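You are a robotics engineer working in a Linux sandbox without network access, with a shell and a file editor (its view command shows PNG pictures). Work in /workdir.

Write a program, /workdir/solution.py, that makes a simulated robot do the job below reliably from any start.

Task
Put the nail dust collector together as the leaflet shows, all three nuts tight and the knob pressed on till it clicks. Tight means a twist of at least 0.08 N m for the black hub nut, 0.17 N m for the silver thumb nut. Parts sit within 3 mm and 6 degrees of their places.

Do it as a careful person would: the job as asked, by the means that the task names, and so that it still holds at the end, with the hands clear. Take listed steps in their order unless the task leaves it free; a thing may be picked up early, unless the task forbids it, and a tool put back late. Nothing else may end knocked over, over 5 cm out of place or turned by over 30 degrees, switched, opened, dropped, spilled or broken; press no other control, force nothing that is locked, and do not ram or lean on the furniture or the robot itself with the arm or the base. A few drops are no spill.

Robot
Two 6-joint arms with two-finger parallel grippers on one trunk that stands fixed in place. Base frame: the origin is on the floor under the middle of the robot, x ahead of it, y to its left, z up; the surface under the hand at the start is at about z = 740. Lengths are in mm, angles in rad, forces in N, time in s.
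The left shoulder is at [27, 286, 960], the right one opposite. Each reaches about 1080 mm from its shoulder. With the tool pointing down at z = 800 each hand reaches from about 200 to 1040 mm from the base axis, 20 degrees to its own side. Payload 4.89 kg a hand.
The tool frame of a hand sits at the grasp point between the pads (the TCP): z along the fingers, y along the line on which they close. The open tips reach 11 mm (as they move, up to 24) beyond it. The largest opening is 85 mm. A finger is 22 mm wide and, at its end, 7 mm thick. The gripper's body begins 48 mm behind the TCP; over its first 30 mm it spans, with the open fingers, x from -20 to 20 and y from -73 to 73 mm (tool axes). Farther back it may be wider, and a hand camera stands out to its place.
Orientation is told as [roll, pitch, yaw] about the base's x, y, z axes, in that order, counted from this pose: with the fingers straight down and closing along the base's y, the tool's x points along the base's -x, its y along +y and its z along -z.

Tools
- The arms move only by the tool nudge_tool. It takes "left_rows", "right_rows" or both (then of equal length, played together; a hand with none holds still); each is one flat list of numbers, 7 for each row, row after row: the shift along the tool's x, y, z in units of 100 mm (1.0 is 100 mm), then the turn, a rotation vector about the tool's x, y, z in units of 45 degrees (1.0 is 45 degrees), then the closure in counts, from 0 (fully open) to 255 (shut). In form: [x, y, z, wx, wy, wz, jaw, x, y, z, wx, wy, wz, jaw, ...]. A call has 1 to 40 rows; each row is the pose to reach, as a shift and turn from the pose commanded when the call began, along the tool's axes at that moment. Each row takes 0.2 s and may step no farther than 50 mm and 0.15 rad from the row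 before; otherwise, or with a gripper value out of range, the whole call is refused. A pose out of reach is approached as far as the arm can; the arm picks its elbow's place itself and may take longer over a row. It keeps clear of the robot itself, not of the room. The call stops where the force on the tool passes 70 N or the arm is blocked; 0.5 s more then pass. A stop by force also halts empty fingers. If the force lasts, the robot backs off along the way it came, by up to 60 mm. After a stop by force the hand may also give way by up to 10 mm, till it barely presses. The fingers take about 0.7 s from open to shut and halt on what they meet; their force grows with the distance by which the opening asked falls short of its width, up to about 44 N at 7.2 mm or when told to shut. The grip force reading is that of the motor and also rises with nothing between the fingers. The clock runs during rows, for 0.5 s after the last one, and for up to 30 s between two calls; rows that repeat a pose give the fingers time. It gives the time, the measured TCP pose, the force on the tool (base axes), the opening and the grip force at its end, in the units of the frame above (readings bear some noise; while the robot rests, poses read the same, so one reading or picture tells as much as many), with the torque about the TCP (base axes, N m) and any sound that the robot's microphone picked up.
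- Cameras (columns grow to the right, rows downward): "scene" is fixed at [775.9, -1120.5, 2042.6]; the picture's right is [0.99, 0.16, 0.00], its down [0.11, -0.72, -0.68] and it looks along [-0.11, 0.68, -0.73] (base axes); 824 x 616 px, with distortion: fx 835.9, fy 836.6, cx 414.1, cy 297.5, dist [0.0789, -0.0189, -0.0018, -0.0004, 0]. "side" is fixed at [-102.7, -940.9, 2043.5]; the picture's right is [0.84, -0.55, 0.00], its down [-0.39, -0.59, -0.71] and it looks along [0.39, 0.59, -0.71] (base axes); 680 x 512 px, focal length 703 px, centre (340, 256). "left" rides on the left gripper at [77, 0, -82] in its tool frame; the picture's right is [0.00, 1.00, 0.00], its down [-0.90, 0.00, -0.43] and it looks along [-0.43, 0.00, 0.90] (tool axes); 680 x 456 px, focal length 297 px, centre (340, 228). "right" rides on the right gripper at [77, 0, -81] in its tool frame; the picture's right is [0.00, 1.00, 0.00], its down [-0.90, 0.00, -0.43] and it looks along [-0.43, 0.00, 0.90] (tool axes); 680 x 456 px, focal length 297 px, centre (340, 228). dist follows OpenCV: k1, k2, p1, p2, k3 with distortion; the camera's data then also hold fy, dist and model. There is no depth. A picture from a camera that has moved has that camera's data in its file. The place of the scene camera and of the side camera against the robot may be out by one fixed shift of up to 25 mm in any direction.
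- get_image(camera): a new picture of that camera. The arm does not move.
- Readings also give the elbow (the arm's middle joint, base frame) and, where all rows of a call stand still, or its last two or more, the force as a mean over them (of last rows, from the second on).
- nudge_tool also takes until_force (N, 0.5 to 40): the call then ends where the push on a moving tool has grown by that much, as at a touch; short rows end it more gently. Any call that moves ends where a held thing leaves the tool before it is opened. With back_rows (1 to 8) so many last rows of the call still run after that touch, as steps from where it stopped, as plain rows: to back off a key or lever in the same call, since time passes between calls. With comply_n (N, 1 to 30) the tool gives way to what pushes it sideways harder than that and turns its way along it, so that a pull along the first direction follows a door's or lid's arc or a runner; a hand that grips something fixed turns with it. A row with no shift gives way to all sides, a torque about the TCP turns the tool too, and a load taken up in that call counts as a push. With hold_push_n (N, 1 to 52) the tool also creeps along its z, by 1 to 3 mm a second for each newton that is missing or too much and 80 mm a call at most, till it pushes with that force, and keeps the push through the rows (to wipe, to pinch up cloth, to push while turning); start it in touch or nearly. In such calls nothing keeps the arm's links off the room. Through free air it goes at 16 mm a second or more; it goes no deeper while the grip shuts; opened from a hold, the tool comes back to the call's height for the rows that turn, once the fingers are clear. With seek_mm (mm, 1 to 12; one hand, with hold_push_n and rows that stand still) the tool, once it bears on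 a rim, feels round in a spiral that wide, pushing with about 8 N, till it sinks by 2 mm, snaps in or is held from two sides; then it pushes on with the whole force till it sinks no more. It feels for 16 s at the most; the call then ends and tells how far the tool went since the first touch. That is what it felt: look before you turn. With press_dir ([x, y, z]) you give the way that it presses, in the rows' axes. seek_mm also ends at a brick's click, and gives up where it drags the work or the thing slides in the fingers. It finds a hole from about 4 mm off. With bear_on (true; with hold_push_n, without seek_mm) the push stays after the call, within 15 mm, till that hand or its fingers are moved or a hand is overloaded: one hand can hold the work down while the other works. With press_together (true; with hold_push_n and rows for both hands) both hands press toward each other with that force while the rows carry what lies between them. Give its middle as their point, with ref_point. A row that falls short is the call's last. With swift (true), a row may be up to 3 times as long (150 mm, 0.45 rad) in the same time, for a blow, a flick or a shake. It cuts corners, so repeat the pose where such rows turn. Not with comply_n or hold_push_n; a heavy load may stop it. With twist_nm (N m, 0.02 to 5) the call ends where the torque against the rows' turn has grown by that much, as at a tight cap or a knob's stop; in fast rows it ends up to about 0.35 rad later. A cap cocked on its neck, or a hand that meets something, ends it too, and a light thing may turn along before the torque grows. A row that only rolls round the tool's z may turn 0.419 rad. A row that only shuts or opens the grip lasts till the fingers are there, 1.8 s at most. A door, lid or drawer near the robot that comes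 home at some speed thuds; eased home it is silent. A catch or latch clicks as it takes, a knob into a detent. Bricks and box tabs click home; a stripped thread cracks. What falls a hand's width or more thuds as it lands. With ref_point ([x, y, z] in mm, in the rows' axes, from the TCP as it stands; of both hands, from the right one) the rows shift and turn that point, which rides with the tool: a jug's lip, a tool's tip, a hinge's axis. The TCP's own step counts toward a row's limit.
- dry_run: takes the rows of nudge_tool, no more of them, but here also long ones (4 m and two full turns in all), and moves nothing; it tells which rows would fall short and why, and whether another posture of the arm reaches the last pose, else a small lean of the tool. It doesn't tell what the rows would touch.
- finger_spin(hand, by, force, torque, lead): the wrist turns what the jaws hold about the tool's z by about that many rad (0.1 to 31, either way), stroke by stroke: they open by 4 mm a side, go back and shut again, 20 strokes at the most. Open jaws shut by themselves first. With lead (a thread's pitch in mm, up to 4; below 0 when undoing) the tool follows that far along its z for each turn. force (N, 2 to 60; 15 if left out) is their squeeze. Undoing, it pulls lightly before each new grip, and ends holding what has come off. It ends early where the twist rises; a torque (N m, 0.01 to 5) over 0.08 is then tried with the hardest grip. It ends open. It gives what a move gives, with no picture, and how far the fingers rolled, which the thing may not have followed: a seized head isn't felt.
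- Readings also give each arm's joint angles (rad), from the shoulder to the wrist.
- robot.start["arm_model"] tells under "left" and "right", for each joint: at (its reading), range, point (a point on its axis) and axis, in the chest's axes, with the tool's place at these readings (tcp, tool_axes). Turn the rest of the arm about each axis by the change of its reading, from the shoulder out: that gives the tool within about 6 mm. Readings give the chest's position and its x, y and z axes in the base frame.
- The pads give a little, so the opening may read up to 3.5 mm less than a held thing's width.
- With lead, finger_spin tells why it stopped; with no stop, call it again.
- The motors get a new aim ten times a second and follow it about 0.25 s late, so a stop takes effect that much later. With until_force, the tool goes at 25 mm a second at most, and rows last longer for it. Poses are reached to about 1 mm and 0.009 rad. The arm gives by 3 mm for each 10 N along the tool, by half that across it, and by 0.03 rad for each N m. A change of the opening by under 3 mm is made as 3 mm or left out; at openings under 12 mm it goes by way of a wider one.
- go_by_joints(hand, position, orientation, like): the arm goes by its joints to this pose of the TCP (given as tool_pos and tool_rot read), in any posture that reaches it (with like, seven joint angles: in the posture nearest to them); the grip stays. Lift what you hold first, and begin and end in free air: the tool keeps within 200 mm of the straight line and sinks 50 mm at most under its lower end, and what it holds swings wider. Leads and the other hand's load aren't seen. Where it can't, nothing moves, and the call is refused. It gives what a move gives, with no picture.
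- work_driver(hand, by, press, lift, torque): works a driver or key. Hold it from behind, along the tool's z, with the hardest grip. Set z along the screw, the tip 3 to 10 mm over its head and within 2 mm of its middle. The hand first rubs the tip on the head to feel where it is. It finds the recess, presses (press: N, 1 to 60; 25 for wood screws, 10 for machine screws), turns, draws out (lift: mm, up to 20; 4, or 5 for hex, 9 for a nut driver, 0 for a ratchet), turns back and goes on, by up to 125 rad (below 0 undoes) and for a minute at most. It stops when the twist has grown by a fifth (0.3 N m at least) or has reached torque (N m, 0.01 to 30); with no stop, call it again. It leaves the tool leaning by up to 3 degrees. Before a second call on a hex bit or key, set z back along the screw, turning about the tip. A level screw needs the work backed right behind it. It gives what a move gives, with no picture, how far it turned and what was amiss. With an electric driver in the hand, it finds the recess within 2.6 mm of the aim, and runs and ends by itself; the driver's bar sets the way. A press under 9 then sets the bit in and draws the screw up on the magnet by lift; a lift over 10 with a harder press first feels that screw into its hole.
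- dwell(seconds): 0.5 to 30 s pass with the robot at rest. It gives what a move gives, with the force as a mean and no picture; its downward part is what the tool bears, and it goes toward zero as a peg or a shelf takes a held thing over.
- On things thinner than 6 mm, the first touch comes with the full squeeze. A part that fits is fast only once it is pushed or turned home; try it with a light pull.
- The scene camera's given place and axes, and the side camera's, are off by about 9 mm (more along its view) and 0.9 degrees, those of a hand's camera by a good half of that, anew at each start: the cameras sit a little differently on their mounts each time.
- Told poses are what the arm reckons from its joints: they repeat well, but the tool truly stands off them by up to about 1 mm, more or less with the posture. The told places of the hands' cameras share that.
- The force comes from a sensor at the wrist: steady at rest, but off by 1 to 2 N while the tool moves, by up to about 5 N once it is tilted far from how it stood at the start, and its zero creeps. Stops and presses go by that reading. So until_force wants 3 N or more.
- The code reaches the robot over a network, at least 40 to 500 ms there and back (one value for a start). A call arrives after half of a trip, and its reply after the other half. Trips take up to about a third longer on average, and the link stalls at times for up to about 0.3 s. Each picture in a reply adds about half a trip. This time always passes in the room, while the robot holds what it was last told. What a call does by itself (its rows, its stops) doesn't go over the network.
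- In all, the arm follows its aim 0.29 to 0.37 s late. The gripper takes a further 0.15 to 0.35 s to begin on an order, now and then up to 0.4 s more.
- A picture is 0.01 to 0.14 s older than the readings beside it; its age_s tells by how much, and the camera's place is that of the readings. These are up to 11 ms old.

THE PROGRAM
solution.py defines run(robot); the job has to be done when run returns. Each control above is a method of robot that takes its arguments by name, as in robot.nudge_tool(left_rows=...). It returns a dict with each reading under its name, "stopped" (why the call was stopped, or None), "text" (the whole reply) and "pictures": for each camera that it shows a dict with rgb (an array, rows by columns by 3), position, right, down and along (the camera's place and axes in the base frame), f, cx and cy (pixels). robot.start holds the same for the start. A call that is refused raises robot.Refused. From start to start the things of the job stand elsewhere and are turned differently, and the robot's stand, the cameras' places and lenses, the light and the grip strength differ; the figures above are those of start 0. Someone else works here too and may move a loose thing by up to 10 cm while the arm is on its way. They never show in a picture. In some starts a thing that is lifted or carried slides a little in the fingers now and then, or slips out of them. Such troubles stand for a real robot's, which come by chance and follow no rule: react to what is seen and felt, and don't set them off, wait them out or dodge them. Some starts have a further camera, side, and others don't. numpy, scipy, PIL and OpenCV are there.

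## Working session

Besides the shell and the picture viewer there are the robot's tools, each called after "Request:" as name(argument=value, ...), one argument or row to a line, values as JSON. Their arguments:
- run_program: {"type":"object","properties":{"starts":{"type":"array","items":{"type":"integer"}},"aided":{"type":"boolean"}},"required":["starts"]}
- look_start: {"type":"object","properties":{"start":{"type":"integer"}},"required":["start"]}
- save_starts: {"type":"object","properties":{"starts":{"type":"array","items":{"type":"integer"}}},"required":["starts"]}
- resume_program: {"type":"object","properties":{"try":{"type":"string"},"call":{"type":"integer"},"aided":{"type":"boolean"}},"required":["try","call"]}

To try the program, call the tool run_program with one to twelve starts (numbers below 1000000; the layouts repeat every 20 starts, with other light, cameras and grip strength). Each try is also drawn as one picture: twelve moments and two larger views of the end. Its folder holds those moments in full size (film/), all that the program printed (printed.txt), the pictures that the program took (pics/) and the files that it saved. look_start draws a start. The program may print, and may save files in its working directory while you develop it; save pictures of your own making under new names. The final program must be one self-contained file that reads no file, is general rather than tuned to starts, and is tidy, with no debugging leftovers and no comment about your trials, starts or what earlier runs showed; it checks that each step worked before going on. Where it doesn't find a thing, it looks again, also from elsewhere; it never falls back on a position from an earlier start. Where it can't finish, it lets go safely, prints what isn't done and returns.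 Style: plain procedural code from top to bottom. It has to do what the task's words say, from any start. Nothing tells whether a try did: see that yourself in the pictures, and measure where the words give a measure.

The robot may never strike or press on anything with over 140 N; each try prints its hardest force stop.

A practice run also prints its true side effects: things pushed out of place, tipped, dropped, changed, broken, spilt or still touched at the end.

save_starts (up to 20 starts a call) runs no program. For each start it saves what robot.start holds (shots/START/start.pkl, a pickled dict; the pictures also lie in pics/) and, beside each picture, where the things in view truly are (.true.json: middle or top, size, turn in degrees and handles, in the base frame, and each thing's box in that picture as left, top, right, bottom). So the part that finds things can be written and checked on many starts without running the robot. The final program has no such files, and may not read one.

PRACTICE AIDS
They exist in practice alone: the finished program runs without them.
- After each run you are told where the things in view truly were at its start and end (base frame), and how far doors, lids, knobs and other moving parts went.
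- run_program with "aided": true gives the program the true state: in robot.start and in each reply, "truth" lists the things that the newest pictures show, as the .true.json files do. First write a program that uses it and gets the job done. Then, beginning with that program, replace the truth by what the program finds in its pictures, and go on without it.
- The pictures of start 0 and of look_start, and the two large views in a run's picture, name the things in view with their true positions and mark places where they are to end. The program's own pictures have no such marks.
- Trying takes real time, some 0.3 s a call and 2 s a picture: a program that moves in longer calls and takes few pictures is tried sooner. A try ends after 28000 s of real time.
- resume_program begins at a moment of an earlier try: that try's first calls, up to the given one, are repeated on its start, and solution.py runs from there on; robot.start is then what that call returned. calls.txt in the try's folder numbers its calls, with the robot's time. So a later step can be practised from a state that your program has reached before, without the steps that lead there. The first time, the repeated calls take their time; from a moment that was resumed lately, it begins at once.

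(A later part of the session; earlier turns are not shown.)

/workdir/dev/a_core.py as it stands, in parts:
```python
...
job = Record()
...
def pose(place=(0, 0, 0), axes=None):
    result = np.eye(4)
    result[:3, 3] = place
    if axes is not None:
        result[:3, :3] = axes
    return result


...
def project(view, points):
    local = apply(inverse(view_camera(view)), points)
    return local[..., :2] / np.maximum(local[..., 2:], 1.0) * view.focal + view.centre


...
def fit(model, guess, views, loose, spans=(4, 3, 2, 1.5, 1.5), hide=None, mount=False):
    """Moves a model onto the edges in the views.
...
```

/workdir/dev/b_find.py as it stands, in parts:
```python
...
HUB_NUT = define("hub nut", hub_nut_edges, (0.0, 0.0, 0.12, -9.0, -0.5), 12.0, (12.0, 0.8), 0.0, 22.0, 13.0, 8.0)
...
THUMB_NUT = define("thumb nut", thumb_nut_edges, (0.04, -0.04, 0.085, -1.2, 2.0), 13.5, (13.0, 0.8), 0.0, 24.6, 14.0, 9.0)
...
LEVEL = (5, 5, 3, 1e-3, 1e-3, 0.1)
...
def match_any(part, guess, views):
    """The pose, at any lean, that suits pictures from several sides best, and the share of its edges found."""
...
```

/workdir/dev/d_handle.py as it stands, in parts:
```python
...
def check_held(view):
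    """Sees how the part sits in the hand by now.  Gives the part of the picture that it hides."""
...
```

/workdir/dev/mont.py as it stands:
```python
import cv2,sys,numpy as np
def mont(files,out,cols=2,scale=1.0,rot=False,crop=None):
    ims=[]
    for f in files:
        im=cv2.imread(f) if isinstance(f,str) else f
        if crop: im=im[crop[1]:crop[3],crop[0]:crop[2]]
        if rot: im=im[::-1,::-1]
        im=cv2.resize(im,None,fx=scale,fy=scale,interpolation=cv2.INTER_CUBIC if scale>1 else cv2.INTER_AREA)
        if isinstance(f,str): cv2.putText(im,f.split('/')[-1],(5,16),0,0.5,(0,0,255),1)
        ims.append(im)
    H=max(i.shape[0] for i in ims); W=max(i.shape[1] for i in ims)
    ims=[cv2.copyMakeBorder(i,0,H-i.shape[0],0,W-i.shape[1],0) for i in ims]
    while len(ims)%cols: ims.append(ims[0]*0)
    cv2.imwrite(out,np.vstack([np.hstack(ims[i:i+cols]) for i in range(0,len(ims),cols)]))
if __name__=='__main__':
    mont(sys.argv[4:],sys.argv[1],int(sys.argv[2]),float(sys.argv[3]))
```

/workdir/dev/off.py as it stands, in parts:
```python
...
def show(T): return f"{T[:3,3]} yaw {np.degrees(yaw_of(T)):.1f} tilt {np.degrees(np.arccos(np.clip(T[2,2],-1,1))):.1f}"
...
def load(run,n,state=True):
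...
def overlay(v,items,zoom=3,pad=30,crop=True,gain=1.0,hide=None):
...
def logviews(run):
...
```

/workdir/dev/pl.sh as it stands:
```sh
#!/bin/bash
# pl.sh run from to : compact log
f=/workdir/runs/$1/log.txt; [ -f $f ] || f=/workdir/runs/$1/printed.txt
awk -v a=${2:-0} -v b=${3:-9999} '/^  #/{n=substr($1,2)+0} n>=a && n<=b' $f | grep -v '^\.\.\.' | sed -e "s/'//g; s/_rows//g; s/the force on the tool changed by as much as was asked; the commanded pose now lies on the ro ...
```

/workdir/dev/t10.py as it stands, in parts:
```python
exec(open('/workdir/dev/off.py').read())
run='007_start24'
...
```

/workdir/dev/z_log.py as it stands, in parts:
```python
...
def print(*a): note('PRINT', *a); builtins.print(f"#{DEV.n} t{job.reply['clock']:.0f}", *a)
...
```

```bash
cd /workdir && bash dev/pl.sh 008_start40 550 582 150 | grep -v '^sighting' | grep -v ' look ' | grep -v '^guess' | cut -c1-130; bash dev/pl.sh 008_start40 583 909 150 | grep -E '^(PRINT|three|five|housing|level|grip)|stopped|reach|thud' 
```

```text
 #550 t1083.6 r 9r p[679.9 -32.8 852.2] y127 e[0.1 0.1 0.3] F[0.2,0.6,-0.5] Mz0.03 g24.9/17.6
 #551 t1086.7 r 11r twist_nm=0.1 p[679.8 -33.2 851.5] y-125 e[0. -0.3 -0.4] F[0.8,0.9,0.1] Mz0.03 g24.9/17.4
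turns 0.70 [679.83 -33.16 851.49] yaw -125.0 tilt 180.0 0.00
 #552 t1091.6 r 14r p[679.9 -33.1 851.5] y127 e[0.1 -0.2 0.3] F[-0.5,0.5,-0.1] Mz0.03 g24.3/17.6
 #553 t1094.7 r 11r twist_nm=0.1 p[679.8 -32.9 850.6] y-125 e[0. -0. -0.6] F[0.1,-0.4,-0.8] Mz0.02 g24.3/17.3
turns 1.40 [679.83 -32.86 850.59] yaw -125.1 tilt 179.5 0.00
 #554 t1099.6 r 14r p[679.6 -32.7 850.9] y127 e[-0.2 0.2 0.4] F[0.0,0.8,1.9] Mz-0.02 g24.9/17.3
 #555 t1103.9 r 11r twist_nm=0.1 p[680.3 -32.4 850.2] y-125 e[0.5 0.5 -0.3] F[1.7,3.3,-0.2] Mz0.03 g24.3/17.9
turns 2.10 [680.33 -32.36 850.19] yaw -125.4 tilt 179.6 0.00
 #556 t1108.6 r 14r p[679.5 -32.6 849.8] y127 e[-0.3 0.3 -0.] F[-0.4,0.9,0.2] Mz0.01 g24.9/18.2
 #557 t1111.7 r 11r twist_nm=0.1 p[679.6 -33.4 849.1] y-125 e[-0.2 -0.5 -0.7] F[-0.4,-1.6,0.1] Mz0.02 g24.9/17.7
turns 2.80 [679.63 -33.36 849.09] yaw -125.5 tilt 179.7 0.00
 #558 t1116.6 r 14r p[679.7 -33. 849.6] y127 e[-0.1 -0.1 0.5] F[0.5,1.3,0.2] Mz0.02 g24.3/17.8
 #559 t1119.7 r 11r twist_nm=0.1 p[679.8 -33.2 849.] y-125 e[0. -0.3 -0.1] F[-1.9,-1.6,0.2] Mz0.03 g24.3/17.3
turns 3.50 [679.83 -33.16 848.99] yaw -125.1 tilt 179.7 0.00
 #560 t1124.5 r 14r p[679.6 -33.1 848.4] y127 e[-0.2 -0.2 -0.] F[-0.3,0.5,-0.3] Mz0.0 g24.9/17.7
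 #561 t1127.6 r 11r twist_nm=0.1 p[679.8 -33.5 847.6] y-125 e[0. -0.6 -0.8] F[-0.3,1.0,0.2] Mz0.02 g24.9/17.3
turns 4.20 [679.83 -33.46 847.59] yaw -125.1 tilt 179.8 0.00
 #562 t1132.5 r 14r p[679.6 -33. 847.5] y127 e[-0.2 -0.1 -0.2] F[0.1,0.4,-0.4] Mz0.01 g24.9/17.7
 #563 t1136.2 r 11r twist_nm=0.1 p[679.5 -33.4 847.1] y-125 e[-0.3 -0.5 -0.6] F[-0.8,-1.6,0.0] Mz0.03 g24.9/17.8
turns 4.90 [679.53 -33.36 847.09] yaw -125.4 tilt 179.8 0.00
 #564 t1141.1 r 14r p[679.6 -32.9 847.3] y127 e[-0.2 -0. 0.3] F[0.4,0.7,-0.4] Mz-0.03 g24.3/17.6
 #565 t1146.8 r 18r twist_nm=0.1 p[679.7 -33.3 846.6] y-125 e[-0.1 -0.4 -0.4] F[0.5,0.4,0.7] Mz0.03 g24.0/17.2
turns 5.60 [679.73 -33.26 846.59] yaw -125.1 tilt 179.8 0.00
 #566 t1151.7 r 14r p[679.8 -33.3 846.3] y127 e[0. -0.4 0.] F[-0.3,0.7,-0.4] Mz0.01 g24.9/17.7
 #567 t1155.1 r 18r twist_nm=0.1 p[679.8 -33.2 846.1] y-36 e[0. -0.3 -0.2] F[-0.1,0.5,-0.5] Mz-0.13 g24.0/17.9 stopped in row 13 :
turns 6.05 [679.83 -33.16 846.09] yaw -35.9 tilt 179.7 1.00
 #568 t1157.8 r 7r p[679.8 -33.2 846.1] y58 e[0. 0. 0.] F[-0.1,1.0,0.2] Mz0.01 g33.6/0.1
 #569 t1159.3 r 1r p[679.8 -33.2 846.2] y58 e[0. 0. 0.1] F[-0.2,0.2,1.4] Mz-0.03 g24.3/47.1
 #570 t1160.4 r 1r p[679.8 -33.2 846.2] y55 e[0. 0. 0.1] F[0.1,0.7,-0.2] Mz0.17 g24.3/46.8
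 #571 t1161.5 r 1r p[679.9 -33.1 846.2] y52 e[0.1 0.1 0.1] F[0.0,0.9,0.2] Mz0.19 g24.0/46.7
 #572 t1162.5 r 1r p[679.9 -33.1 846.2] y48 e[0.1 0.1 0.1] F[0.3,0.4,0.0] Mz0.21 g24.0/46.5
 #573 t1163.6 r 1r p[679.9 -33.1 846.2] y45 e[0.1 0.1 0.1] F[0.7,0.5,0.6] Mz0.22 g24.0/47.2
 #574 t1164.7 r 1r p[679.9 -33.1 846.2] y41 e[0.1 0.1 0.1] F[0.1,0.2,-0.4] Mz0.27 g24.0/46.8
 #575 t1165.8 r 1r p[679.9 -33.1 846.2] y38 e[0.1 0.1 0.1] F[0.5,0.8,0.3] Mz0.3 g24.0/47.0
tighten 5 steps [679.93 -33.06 846.19] yaw 38.1 tilt 179.9 0.29
 #576 t1167.3 r 1r p[679.9 -33.1 846.2] y37 e[0.1 0.1 0.1] F[0.2,0.9,0.3] Mz0.01 g33.9/0.0
 #577 t1168.6 r 2r p[679.9 -33. 865.9] y37 e[0.1 0.2 -0.2] F[-0.4,0.2,-0.4] Mz0.0 g33.9/0.0
 #578 t1169.7 r 1r p[679.7 -33. 868.1] y37 e[-0.1 0.2 -0.5] F[0.2,0.6,-0.6] Mz-0.01 g33.9/0.2
 #579 t1171.4 r 4r p[679.1 -32.7 856.6] y58 e[-0.7 0.2 -0.] F[-0.2,0.9,0.3] Mz0.01 g85.2/0.1
 #581 t1175.8 r 16r p[680. -32.6 856.9] y-57 e[0.2 0.3 0.3] F[0.1,0.6,0.6] Mz0.0 g85.2/0.1
housing [671.66 45.42 740.47] yaw -84.4 tilt 0.1 0.57
housing alone [671.7 45.44 740.5] yaw -84.3 tilt 0.0 0.67
confirm [78.99 0.1 77.] yaw -0.0 tilt 0.6 0.81
PRINT thumb nut: fitted
STEP thumb nut 582
three views [822. 378.09 747.83] yaw -0.2 tilt 75.5 0.50
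five views [822.03 377.69 747.25] yaw 0.1 tilt 75.7 0.44
three views [816.34 -12.48 742.99] yaw 0.2 tilt 70.6 0.51
five views [816.22 -12.06 742.89] yaw -1.7 tilt 70.2 0.55
 #605 t1224.6 r 15r p[798.8 44.7 976.7] y-68 e[198.8 194.7 -23.9] F[0.2,1.0,-0.8] Mz-0.04 g85.2/0.0 right hand out of reach,approached as far as the a
PRINT thumb nut: a pose is out of reach
three views [845.2 374.99 745.18] yaw -3.0 tilt 100.2 0.47
five views [830.5 373.9 742.18] yaw 7.8 tilt 88.3 0.42
three views [816.41 -10.23 741.99] yaw -0.7 tilt 70.3 0.55
five views [816.52 -10.24 741.27] yaw -1.0 tilt 69.7 0.60
grip: blocked 33 (min 32) chose 4 in-hand pitch -1.19 [825.96 -10.42 763.33] yaw -1.1 tilt 178.4 43.44
 #633 t1283.3 r 20r until_force=6 p[825.5 -10.4 786.8] y-1 e[-0.4 0.1 23.5] F[-0.7,0.2,-0.2] Mz-0.01 g36.9/0.1 stopped in row 18 : TOUCH
PRINT thumb nut: the fingers met something on their way to the thumb nut
three views [829.17 -12.02 742.05] yaw -2.0 tilt 79.3 0.48
five views [829.83 -12.61 741.5] yaw -2.7 tilt 75.1 0.44
 #647 t1307.2 r 18r p[812.2 45.3 939.] y-69 e[362.2 565.3 -11.6] F[0.7,0.5,-1.1] Mz-0.05 g85.2/0.1 right hand out of reach,approached as far as the ar
PRINT thumb nut: a pose is out of reach
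three views [806.58 26.08 822.96] yaw 3.6 tilt 71.7 0.64
five views [806.76 27.32 822.91] yaw 4.2 tilt 71.1 0.50
three views [843.75 378.3 755.71] yaw 1.4 tilt 99.9 0.45
five views [822.8 377.28 747.21] yaw 1.1 tilt 74.8 0.40
three views [814.94 -17.05 743.87] yaw -0.2 tilt 76.0 0.50
five views [816.4 -16.11 737.24] yaw -0.4 tilt 75.8 0.46
 #683 t1378.6 r 15r p[798.3 38.4 987.8] y-69 e[198.3 188.4 -12.8] F[0.4,1.9,-0.5] Mz-0.05 g85.2/0.0 right hand out of reach,approached as far as the a
PRINT thumb nut: a pose is out of reach
three views [807.17 26.46 823.58] yaw 1.4 tilt 74.4 0.55
five views [807.42 26.51 823.06] yaw 1.4 tilt 71.4 0.47
three views [843.84 378.53 754.94] yaw 1.6 tilt 99.5 0.43
five views [845.61 371.9 747.1] yaw -2.9 tilt 103.3 0.45
three views [657.26 4.55 775.61] yaw 5.2 tilt 69.5 0.59
five views [653.72 8.56 791.47] yaw -5.9 tilt 68.1 0.36
three views [678.79 4.23 793.66] yaw 10.1 tilt 98.3 0.48
five views [664.98 3.82 793.26] yaw -11.2 tilt 95.3 0.38
three views [679.28 -33.13 817.82] yaw 0.0 tilt 1.8 0.81
level [679.7 -32.98 817.9] yaw 0.0 tilt 0.0 0.81
grip: blocked 0 (min 0) chose 0 in-hand pitch 0.00 [679.7 -32.98 846.18] yaw 0.0 tilt 180.0 0.00
housing [666.28 43.97 740.72] yaw -85.3 tilt 0.0 0.18
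PRINT thumb nut: the housing is not where it was
 #754 t1517.1 r 7r until_force=4 p[679.2 -32.4 869.6] y0 e[-0.5 0.6 33.4] F[-1.5,1.3,-9.4] Mz0.04 g24.3/47.0 stopped in row 3 : TOUCH
three views [680.8 -43.19 817.79] yaw 0.3 tilt 1.5 0.83
level [681.15 -43.16 817.74] yaw 0.3 tilt 0.0 0.76
grip: blocked 0 (min 0) chose 0 in-hand pitch 0.00 [681.15 -43.16 846.02] yaw 0.3 tilt 180.0 0.00
housing [681.31 36.49 739.87] yaw -92.5 tilt 0.0 0.25
PRINT thumb nut: the housing is not where it was
 #779 t1562.2 r 7r until_force=4 p[681. -43. 867.6] y0 e[-0.1 0.2 31.6] F[-0.7,3.1,-9.5] Mz-0.04 g24.3/46.5 stopped in row 3 : TOUCH
three views [714.75 -53.83 795.08] yaw 1.4 tilt 40.5 0.36
five views [708.44 -55.96 792.37] yaw -0.1 tilt 65.3 0.32
three views [626.72 118.21 758.92] yaw -4.4 tilt 74.3 0.57
five views [619.16 116.79 756.06] yaw -3.1 tilt 73.7 0.46
three views [813.48 -16.31 749.72] yaw -0.4 tilt 75.7 0.52
five views [827.61 -16.89 745.31] yaw -8.6 tilt 84.0 0.45
 #819 t1645.9 r 15r p[799.7 34.3 992.6] y-68 e[199.7 184.3 -8.] F[-0.1,1.0,-1.0] Mz-0.02 g84.9/0.0 right hand out of reach,approached as far as the ar
PRINT thumb nut: a pose is out of reach
three views [711.88 -55.68 810.96] yaw -5.6 tilt 77.5 0.37
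five views [701.9 -65.89 792.46] yaw -5.8 tilt 45.3 0.31
three views [625.61 117.89 758.7] yaw -3.9 tilt 75.8 0.59
five views [637.65 118.38 758.92] yaw 13.3 tilt 85.9 0.38
three views [693.78 -75.63 761.4] yaw 69.8 tilt 90.9 0.42
five views [702.36 -84.06 744.57] yaw 0.0 tilt 68.4 0.36
three views [681.97 -53.12 817.79] yaw 0.0 tilt 1.7 0.81
level [682.34 -53.12 817.98] yaw 0.0 tilt 0.0 0.80
grip: blocked 0 (min 0) chose 0 in-hand pitch 0.00 [682.34 -53.12 846.26] yaw 0.0 tilt 180.0 0.00
housing [684.49 26.7 740.42] yaw -93.5 tilt 0.0 0.21
PRINT thumb nut: the housing is not where it was
 #874 t1750.2 r 7r until_force=4 p[682.8 -53.2 867.1] y-0 e[0.5 -0. 30.8] F[-1.3,2.7,-9.8] Mz-0.01 g24.3/47.3 stopped in row 3 : TOUCH
three views [684.53 -60.61 823.07] yaw 0.0 tilt 2.9 0.82
level [684.81 -60.22 823.01] yaw 0.0 tilt 0.0 0.73
grip: blocked 0 (min 0) chose 0 in-hand pitch 0.00 [684.81 -60.22 851.28] yaw 0.0 tilt 180.0 0.00
housing [686.26 20.55 739.75] yaw -93.0 tilt 0.0 0.23
PRINT thumb nut: the housing is not where it was
 #899 t1795.0 r 6r until_force=4 p[684.5 -59.9 869.6] y-0 e[-0.3 0.4 28.3] F[-0.2,3.1,-9.5] Mz-0.09 g24.3/46.9 stopped in row 3 : TOUCH
PRINT Stopped: the thumb nut could not be fitted: the housing is not where it was. Not done: thumb nut,knob,pad
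PRINT real 6876 cpu 102
```

```bash
cd /workdir && bash dev/pl.sh 008_start45 183 222 170 | grep -v '^sighting' | grep -v '^guess' | cut -c1-150; grep -c 'left the tool' runs/00[56]*/printed.txt runs/00[56]*/log.txt 2>/dev/null | grep -v ':0'
```

```text
 #183 t402.4 r 3r p[635.6 86.4 812.8] y-0 e[0.2 0. 0.2] F[0.4,0.2,-0.2] Mz-0.02 g30.4/0.1
 #184 t406.5 r 9r p[635.5 86.3 812.8] y126 e[0.1 -0.1 0.2] F[0.0,-0.1,0.0] Mz-0.01 g18.4/0.0
PRINT hub nut: the hub nut is not on its thread
 #185 t408.1 r 1r p[635.5 86.3 812.8] y126 e[0.1 -0.1 0.2] F[0.0,-0.2,0.2] Mz-0.01 g27.6/0.0
 #186 t409.5 r 2r p[635.5 86.6 832.3] y126 e[0.1 0.2 -0.3] F[0.5,-0.5,-0.6] Mz-0.01 g27.6/0.1
 #187 t410.9 r 2r p[635.6 86.3 868.1] y126 e[0.2 -0.1 -0.1] F[0.6,0.2,0.1] Mz-0.04 g27.6/0.0
 #188 t416.0 r 20r p[448.8 -520.3 949.7] y-0 e[-1.2 -0.3 -0.5] F[0.6,0.1,-0.1] Mz-0.02 g27.6/0.2
 #189 t419.4 l 12r p[590.9 86.4 899.5] y-0 e[0. 0.1 -0.7] F[0.2,1.3,-0.2] Mz0.02 g85.1/0.0
 #190 look left
 #191 t423.5 l 9r p[604.4 71.4 856.] y-57 e[0.1 0.4 -0.2] F[0.6,0.5,0.2] Mz0.02 g85.1/0.1
 #192 look left
 #193 t428.4 l 16r p[604.3 71.4 855.9] y57 e[-0. 0.4 -0.3] F[0.8,0.5,-0.7] Mz0.01 g85.1/0.1
 #194 look left
three views [601.14 73. 765.46] yaw -0.3 tilt 9.8 0.64
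 #195 t431.3 l 4r p[589. 38.6 862.4] y68 e[0.5 0.5 0.2] F[0.1,0.4,-0.5] Mz-0.01 g85.1/0.1
 #196 look left
 #197 t436.7 l 19r p[588.9 105.8 861.8] y-69 e[0.4 -0.1 -0.4] F[0.2,0.3,-0.8] Mz0.03 g85.1/0.1
 #198 look left
five views [601.44 70.74 781.38] yaw -179.9 tilt 172.9 0.61
grip: blocked 42 (min 42) chose 75 in-hand pitch 3.79 [601.71 58.22 786.32] yaw -90.0 tilt 135.6 61.47
 #199 t441.3 l 10r p[601.4 57.8 868.3] y-90 e[-0.3 -0.4 0.1] F[-0.5,1.2,-1.3] Mz-0.1 g35.1/0.1
 #200 t442.6 l 1r p[601.5 58.6 860.2] y-90 e[-0.2 0.4 0.] F[0.2,0.3,-1.3] Mz0.0 g35.1/0.0
 #201 t446.5 l 15r until_force=6 p[602.5 57.5 797.3] y-90 e[0.8 -0.7 11.] F[2.3,0.3,-1.2] Mz-0.09 g34.8/0.1 stopped in row 15 : TOUCH
PRINT hub nut: the fingers met something on their way to the hub nut
 #202 t448.2 l 1r p[602.2 58.2 797.6] y-90 e[0.5 0. 0.3] F[2.1,1.9,-0.8] Mz-0.18 g42.8/0.2
 #203 t449.6 l 2r p[601.6 58.3 817.4] y-90 e[-0.1 0.1 0.1] F[-0.4,0.7,-0.7] Mz-0.09 g42.8/0.1
 #204 t451.0 l 2r p[601.6 58.4 868.1] y-90 e[-0.1 0.2 -0.1] F[-0.7,0.8,-1.6] Mz-0.11 g42.8/0.1
 #205 t455.2 l 16r p[557.4 70.9 900.6] y-0 e[0.2 0.3 0.4] F[0.2,-0.2,-0.9] Mz0.02 g85.1/0.0
 #206 look left
 #207 t459.3 l 9r p[602.7 72.8 856.6] y-57 e[-0.5 0.1 0.4] F[-0.4,0.4,0.0] Mz0.03 g85.1/0.0
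 #208 look left
 #209 t464.2 l 16r p[602.9 72.7 856.5] y57 e[-0.3 -0. 0.3] F[-0.2,0.6,-0.2] Mz-0.01 g85.1/0.0
 #210 look left
three views [599.31 74.6 766.59] yaw -1.5 tilt 16.2 0.66
 #211 t467.1 l 4r p[587.8 40. 862.5] y69 e[0.2 -0.1 0.3] F[-0.3,0.7,-0.4] Mz-0.04 g85.1/0.1
 #212 look left
 #213 t472.6 l 19r p[587.6 106.3 861.8] y-69 e[0. 0.1 -0.4] F[0.0,0.5,-0.3] Mz0.04 g85.1/0.0
 #214 look left
five views [600.4 71.67 781.36] yaw -179.8 tilt 171.8 0.60
grip: blocked 47 (min 43) chose 37 in-hand pitch -2.10 [611.65 83.58 784.52] yaw 45.0 tilt 128.4 61.80
 #215 t478.7 l 18r p[611.3 83.7 868.] y45 e[-0.4 0.2 -0.2] F[0.0,1.1,0.1] Mz0.1 g35.1/0.0
 #216 t479.9 l 1r p[611.5 83.4 860.2] y45 e[-0.2 -0.1 0.] F[0.5,0.1,1.1] Mz-0.02 g35.1/0.0
 #217 t484.3 l 16r until_force=6 p[612.6 83.3 791.1] y45 e[0.9 -0.2 6.6] F[0.5,1.4,1.3] Mz0.07 g35.1/0.3 stopped in row 16 : TOUCH
PRINT hub nut: the fingers met something on their way to the hub nut
 #218 t486.1 l 1r p[612.5 83.3 791.2] y45 e[0.8 -0.2 0.1] F[0.1,1.0,0.0] Mz0.07 g43.1/0.0
 #219 t487.6 l 2r p[612.3 83.5 811.1] y45 e[0.6 -0. 0.] F[0.3,1.0,0.4] Mz0.05 g43.1/0.0
 #220 t489.0 l 2r p[612.1 83.3 868.1] y45 e[0.4 -0.2 -0.1] F[0.8,1.6,-0.1] Mz0.04 g43.1/0.0
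 #221 t492.4 l 12r p[555.2 72.2 900.4] y-0 e[-0.3 0.3 0.2] F[0.6,0.8,-0.9] Mz0.0 g84.7/0.0
 #222 look left
runs/006_start9/printed.txt:1
```

```bash
cd /workdir && cat > dev/v.py <<'E'
# v.py run n1 n2 ... [-z zoom] [-c x y z] : raw views, optionally cropped round a base-frame point
import sys
exec(open('/workdir/dev/off.py').read())
a=sys.argv[1:]; run=a.pop(0); zoom=1;c=None;r=60;cols=3
if '-z' in a: i=a.index('-z'); zoom=float(a[i+1]); del a[i:i+2]
if '-r' in a: i=a.index('-r'); r=int(a[i+1]); del a[i:i+2]
if '-k' in a: i=a.index('-k'); cols=int(a[i+1]); del a[i:i+2]
if '-c' in a: i=a.index('-c'); c=np.array(a[i+1:i+4],float); del a[i:i+4]
ims=[]
for n in a:
    v=load(run,int(n)); im=np.ascontiguousarray(v.raw[:,:,::-1])
    if c is not None:
        p=project(v,c).astype(int); im=cv2.copyMakeBorder(im,r,r,r,r,cv2.BORDER_CONSTANT); p=np.clip(p,0,[679,455]); im=im[p[1]:p[1]+2*r,p[0]:p[0]+2*r]
    im=cv2.resize(im,None,fx=zoom,fy=zoom,interpolation=cv2.INTER_CUBIC)[::-1,::-1].copy()
    cv2.putText(im,str(n),(4,16),0,.5,(0,255,255),1); ims.append(im)
mont(ims,'/workdir/dev/m1.png',cols,1)
E
python3 dev/v.py 008_start45 190 192 194 196 198 208 -c 601 70 775 -z 3 -r 70
```

```text
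(no output)
```

View /workdir/dev/m1.png

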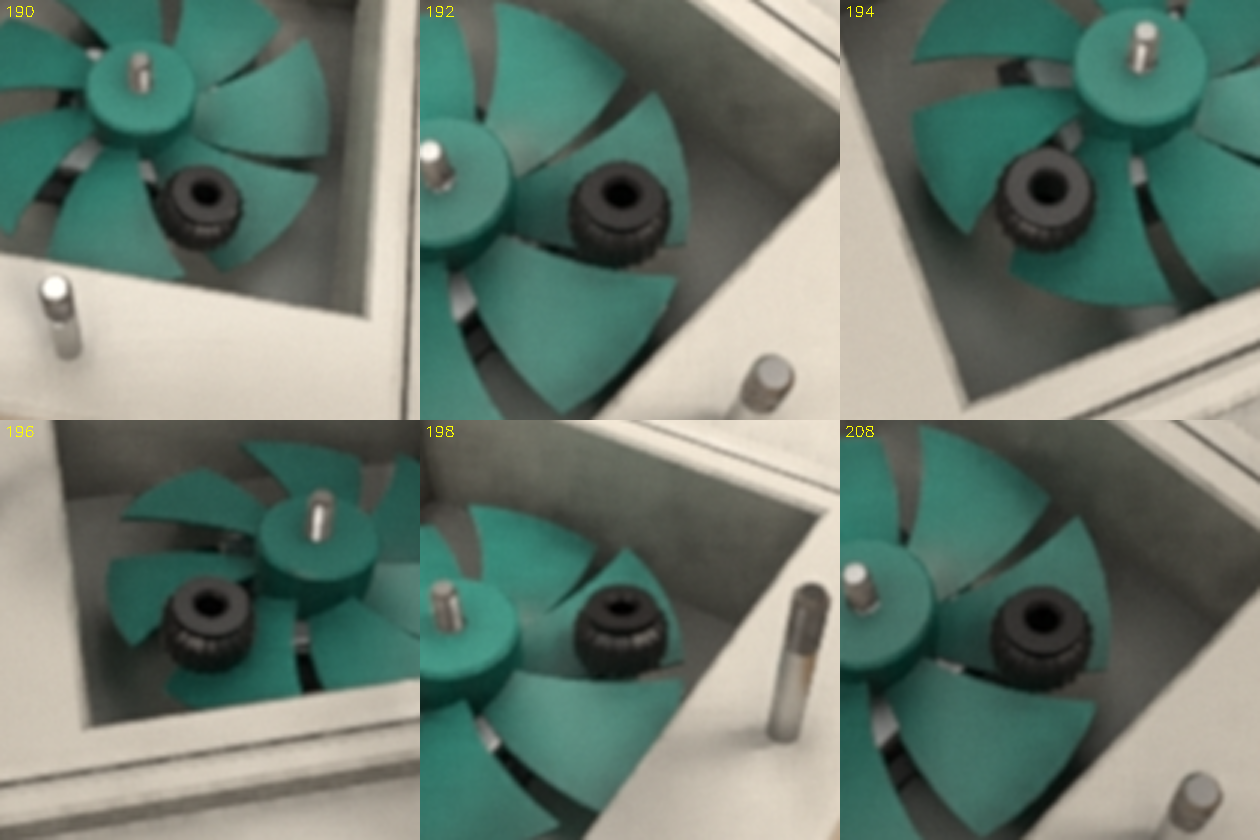

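```bash
cd /workdir && cat > dev/t11.py <<'E'
exec(open('/workdir/dev/off.py').read())
ims=[]
for run,ns,part,c in (('008_start45',(105,107,109,111,113),HUB_NUT,(599,-278,752)),('008_start40',(514,516,518,520),THUMB_NUT,(685,-70,741))):
    V=[load(run,n) for n in ns]
    T,s=match_any(part,pose(c),V); print(show(T),s)
    for v in V: ims.append(cv2.resize(overlay(v,[(part.edges,T)],5,12,gain=1.6 if part is HUB_NUT else 1),(300,300)))
L=[int(l.split()[0][1:]) for l in open('runs/008_start40/log.txt') if ' look ' in l]
ns=[n for n in L if 618<=n<=630]; print(ns)
V=[load('008_start40',n) for n in ns[-5:]]
T,s=match_any(THUMB_NUT,pose((816,-10,741)),V); print(show(T),s)
for v in V[:3]: ims.append(cv2.resize(overlay(v,[(THUMB_NUT.edges,T)],5,32),(300,300)))
mont(ims,'/workdir/dev/m1.png',4,1)
d=pickle.load(open('runs/007_start25/v%03d.pkl'%logviews('007_start25')[-1][0],'rb')); print(d['truth'][:3])
E
python3 dev/t11.py
```

```text
[ 599.29 -277.8   759.08] yaw 0.8 tilt 88.3 0.5581644773483276Traceback (most recent call last):
  File "/workdir/dev/t11.py", line 4, in <module>
    V=[load(run,n) for n in ns]
       ~~~~^^^^^^^
  File "<string>", line 17, in load
FileNotFoundError: [Errno 2] No such file or directory: '/workdir/runs/008_start40/v514.pkl'
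```

View /workdir/dev/m1.png

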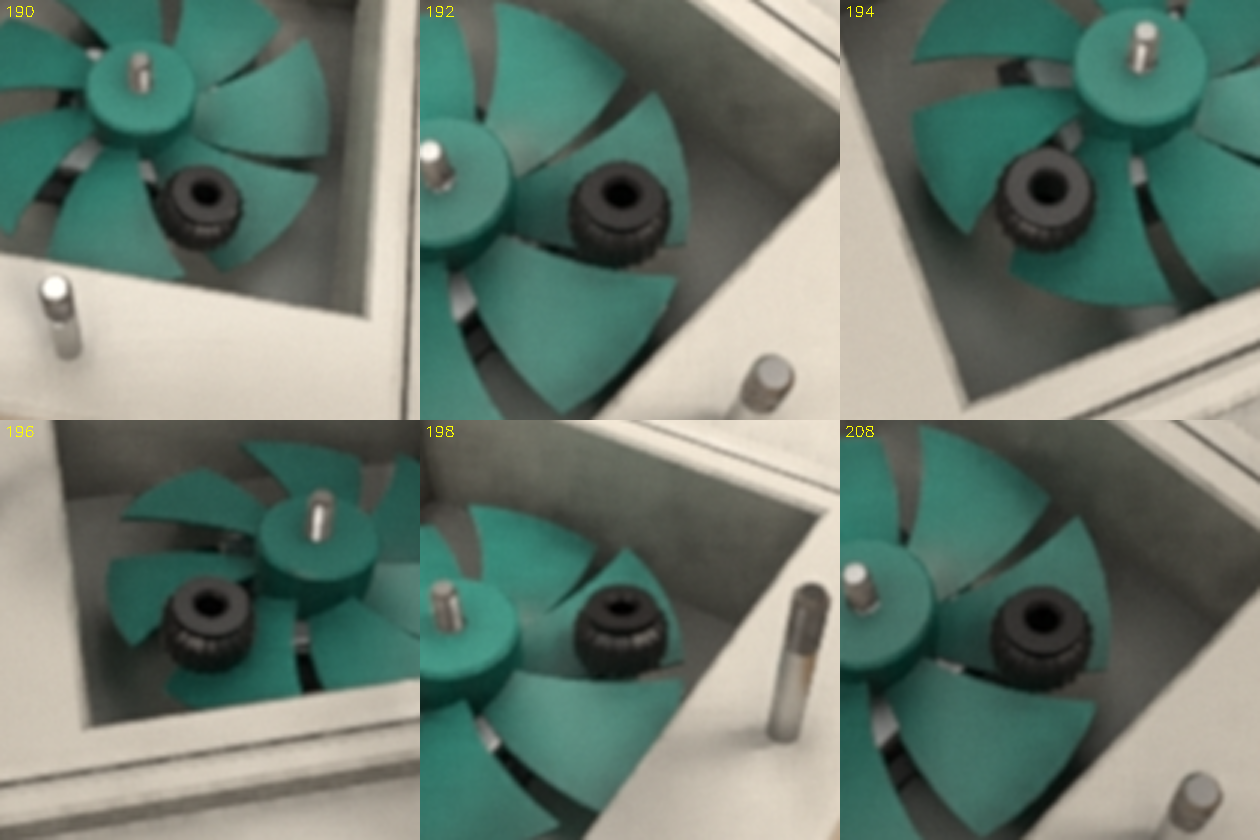

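```bash
cd /workdir && sed -i 's/(514,516,518,520)/(515,517,519,521)/' dev/t11.py && python3 dev/t11.py
```

```text
[ 599.29 -277.8   759.08] yaw 0.8 tilt 88.3 0.5581644773483276
[684.8  -71.35 742.5 ] yaw 0.1 tilt 16.1 0.599006175994873
[619, 622, 624, 626, 628, 630]
[814.8   -7.   743.18] yaw -10.2 tilt 69.9 0.41068732738494873
[{'name': 'collector housing', 'centre': [631.0, 61.0, 784.0], 'size': [188.0, 196.0, 88.0], 'yaw': -11.0, 'tilt': 0, 'foot_top_z': [740.0, 828.0]}, {'name': 'fan motor', 'centre': [522.0, -117.0, 768.0], 'size': [40.0, 40.0, 41.0], 'yaw': -90.0, 'tilt': 0, 'foot_top_z': [748.0, 789.0]}, {'name': 'fan wheel', 'centre': [650.0, -150.0, 756.0], 'size': [103.0, 104.0, 16.0], 'yaw': -90.0, 'tilt': 0, 'foot_top_z': [748.0, 764.0]}]
```

View /workdir/dev/m1.png

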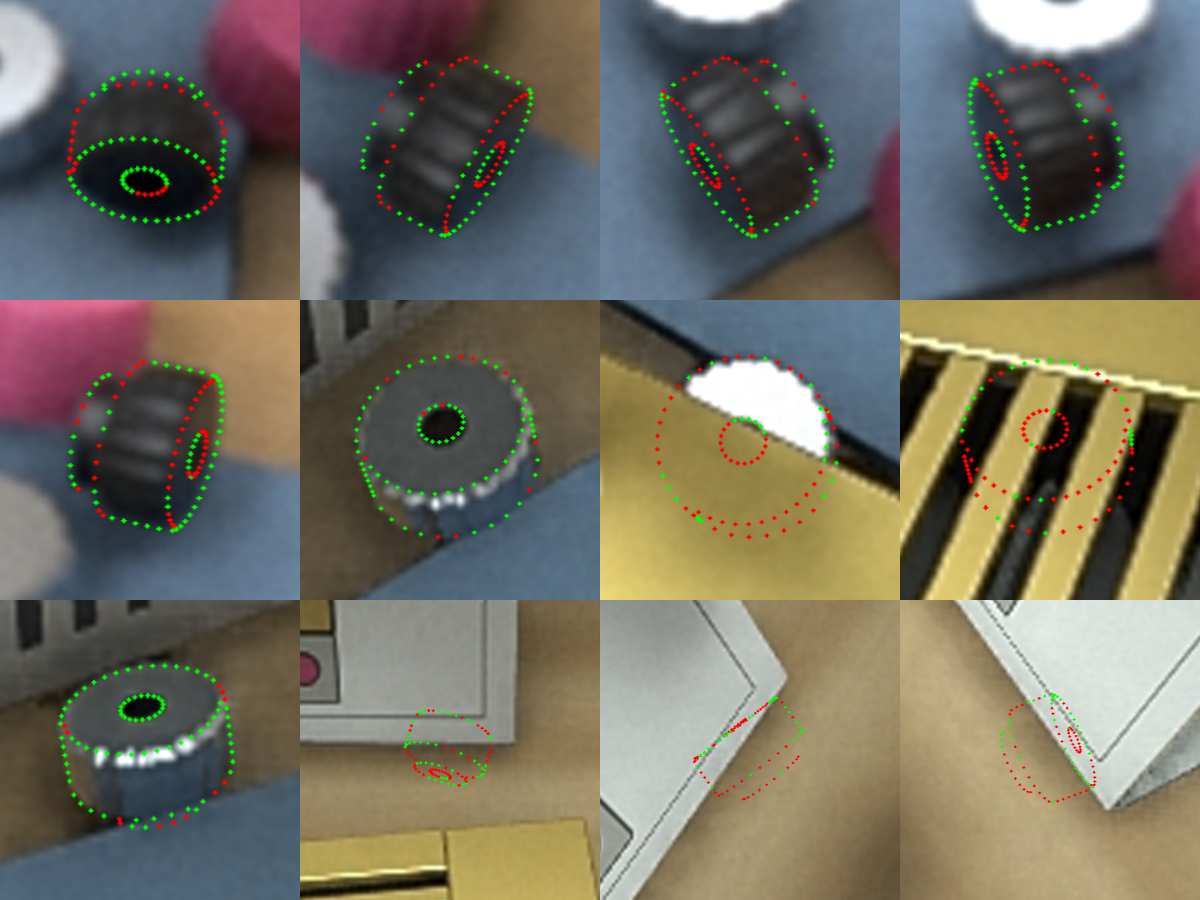

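```bash
cd /workdir && bash dev/pl.sh 008_start40 458 460 170 | grep -E '^sighting' | cut -c1-60 | sort -k9 -r | awk '{print}' | head -40; python3 dev/v.py 008_start40 459 461 -k 2
```

```text
sighting [704.78 -24.95 778.07] yaw 0.0 tilt 0.0 0.47
sighting [719.08 -24.84 763.05] yaw -0.0 tilt 0.0 0.42
sighting [670.63 -24.76 812.63] yaw 0.0 tilt 0.0 0.39
sighting [689.83 -23.54 793.93] yaw -0.0 tilt 0.0 0.38
sighting [662.65 -25.38 823.26] yaw -0.0 tilt 0.0 0.30
sighting [755.13 44.59 793.39] yaw 0.0 tilt 0.0 0.29
sighting [729.06 -16.5 744.1] yaw -0.0 tilt 0.0 0.27
sighting [775.11 56.69 778.41] yaw 0.0 tilt 0.0 0.24
sighting [772.39 69.97 825.62] yaw 0.0 tilt 0.0 0.21
sighting [670.33 -24.74 813.11] yaw -0.0 tilt 0.0 0.21
sighting [695.96 -25.97 762.11] yaw 0.0 tilt 0.0 0.20
sighting [704.81 -24.93 778.02] yaw -0.0 tilt 0.0 0.18
sighting [662.85 -25.39 822.95] yaw -0.0 tilt 0.0 0.17
sighting [634.57 -47.7 744.88] yaw -0.0 tilt 0.0 0.17
sighting [735.44 -9.99 824.92] yaw -0.0 tilt 0.0 0.16
sighting [565.7 -50.6 762.68] yaw -0.0 tilt 0.0 0.16
sighting [761.42 -19.31 811.43] yaw -0.0 tilt 0.0 0.14
sighting [609.62 -46.94 762.47] yaw -0.0 tilt 0.0 0.14
sighting [590.14 -42.38 812.2] yaw -0.0 tilt 0.0 0.14
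sighting [564.7 -48.6 778.53] yaw -0.0 tilt 0.0 0.14
sighting [689.76 -23.55 794.01] yaw -0.0 tilt 0.0 0.13
sighting [597.5 -44.18 793.93] yaw -0.0 tilt 0.0 0.13
sighting [563.58 -46.68 810.58] yaw 0.0 tilt 0.0 0.12
sighting [559.55 23.6 744.32] yaw -0.0 tilt 0.0 0.12
sighting [603.05 -45.77 779.3] yaw 0.0 tilt 0.0 0.11
sighting [563.89 -47.13 793.76] yaw -0.0 tilt 0.0 0.11
sighting [562.78 -45.16 825.28] yaw -0.0 tilt 0.0 0.11
sighting [566.95 -53.04 744.69] yaw -0.0 tilt 0.0 0.10
sighting [606.89 -47.78 763.44] yaw 0.0 tilt 0.0 0.09
sighting [687.41 -67.93 744.01] yaw -0.0 tilt 0.0 0.06
```

View /workdir/dev/m1.png

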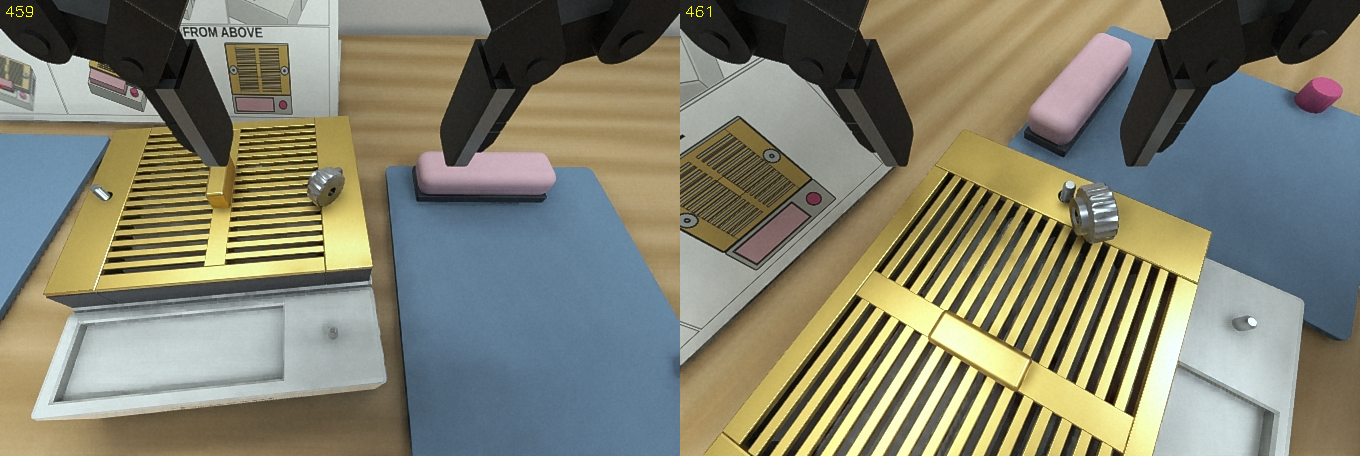

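```bash
cd /workdir && cat > dev/t12.py <<'E'
exec(open('/workdir/dev/off.py').read())
ims=[]
for run,n,extra in (('008_start40',580,[]),('008_start40',582,[]),('008_start42',148,['filter']),('008_start42',164,[])):
    L=[int(l.split()[0][1:]) for l in open(f'runs/{run}/log.txt') if ' look ' in l]; n=min(L,key=lambda k:abs(k-n))
    v=load(run,n); job.fitted+=extra
    print(n,job.fitted,job.held and job.held.part.name)
    hide=None
    if job.held: hide=check_held(v)
    T,s=fit(assembly_edges,job.housing,[v],LEVEL,hide=hide); print(show(T),s)
    ims.append(overlay(v,[(assembly_edges,T)],1.4,crop=False,hide=hide))
mont(ims,'/workdir/dev/m1.png',2,.8)
E
python3 dev/t12.py
```

```text
580 ['motor', 'fan', 'hub nut', 'filter', 'grille'] None
[671.72  45.27 740.56] yaw -84.4 tilt 0.0 0.6581184267997742
582 ['motor', 'fan', 'hub nut', 'filter', 'grille'] None
[672.18  45.78 741.05] yaw -84.5 tilt 0.0 0.5695593357086182
148 ['motor', 'fan', 'hub nut', 'filter'] None
[645.63  79.39 741.62] yaw 163.1 tilt 0.0 0.6952064633369446
160 ['motor', 'fan', 'hub nut', 'filter'] None
[645.26  79.71 739.66] yaw 163.1 tilt 0.0 0.01384601928293705
```

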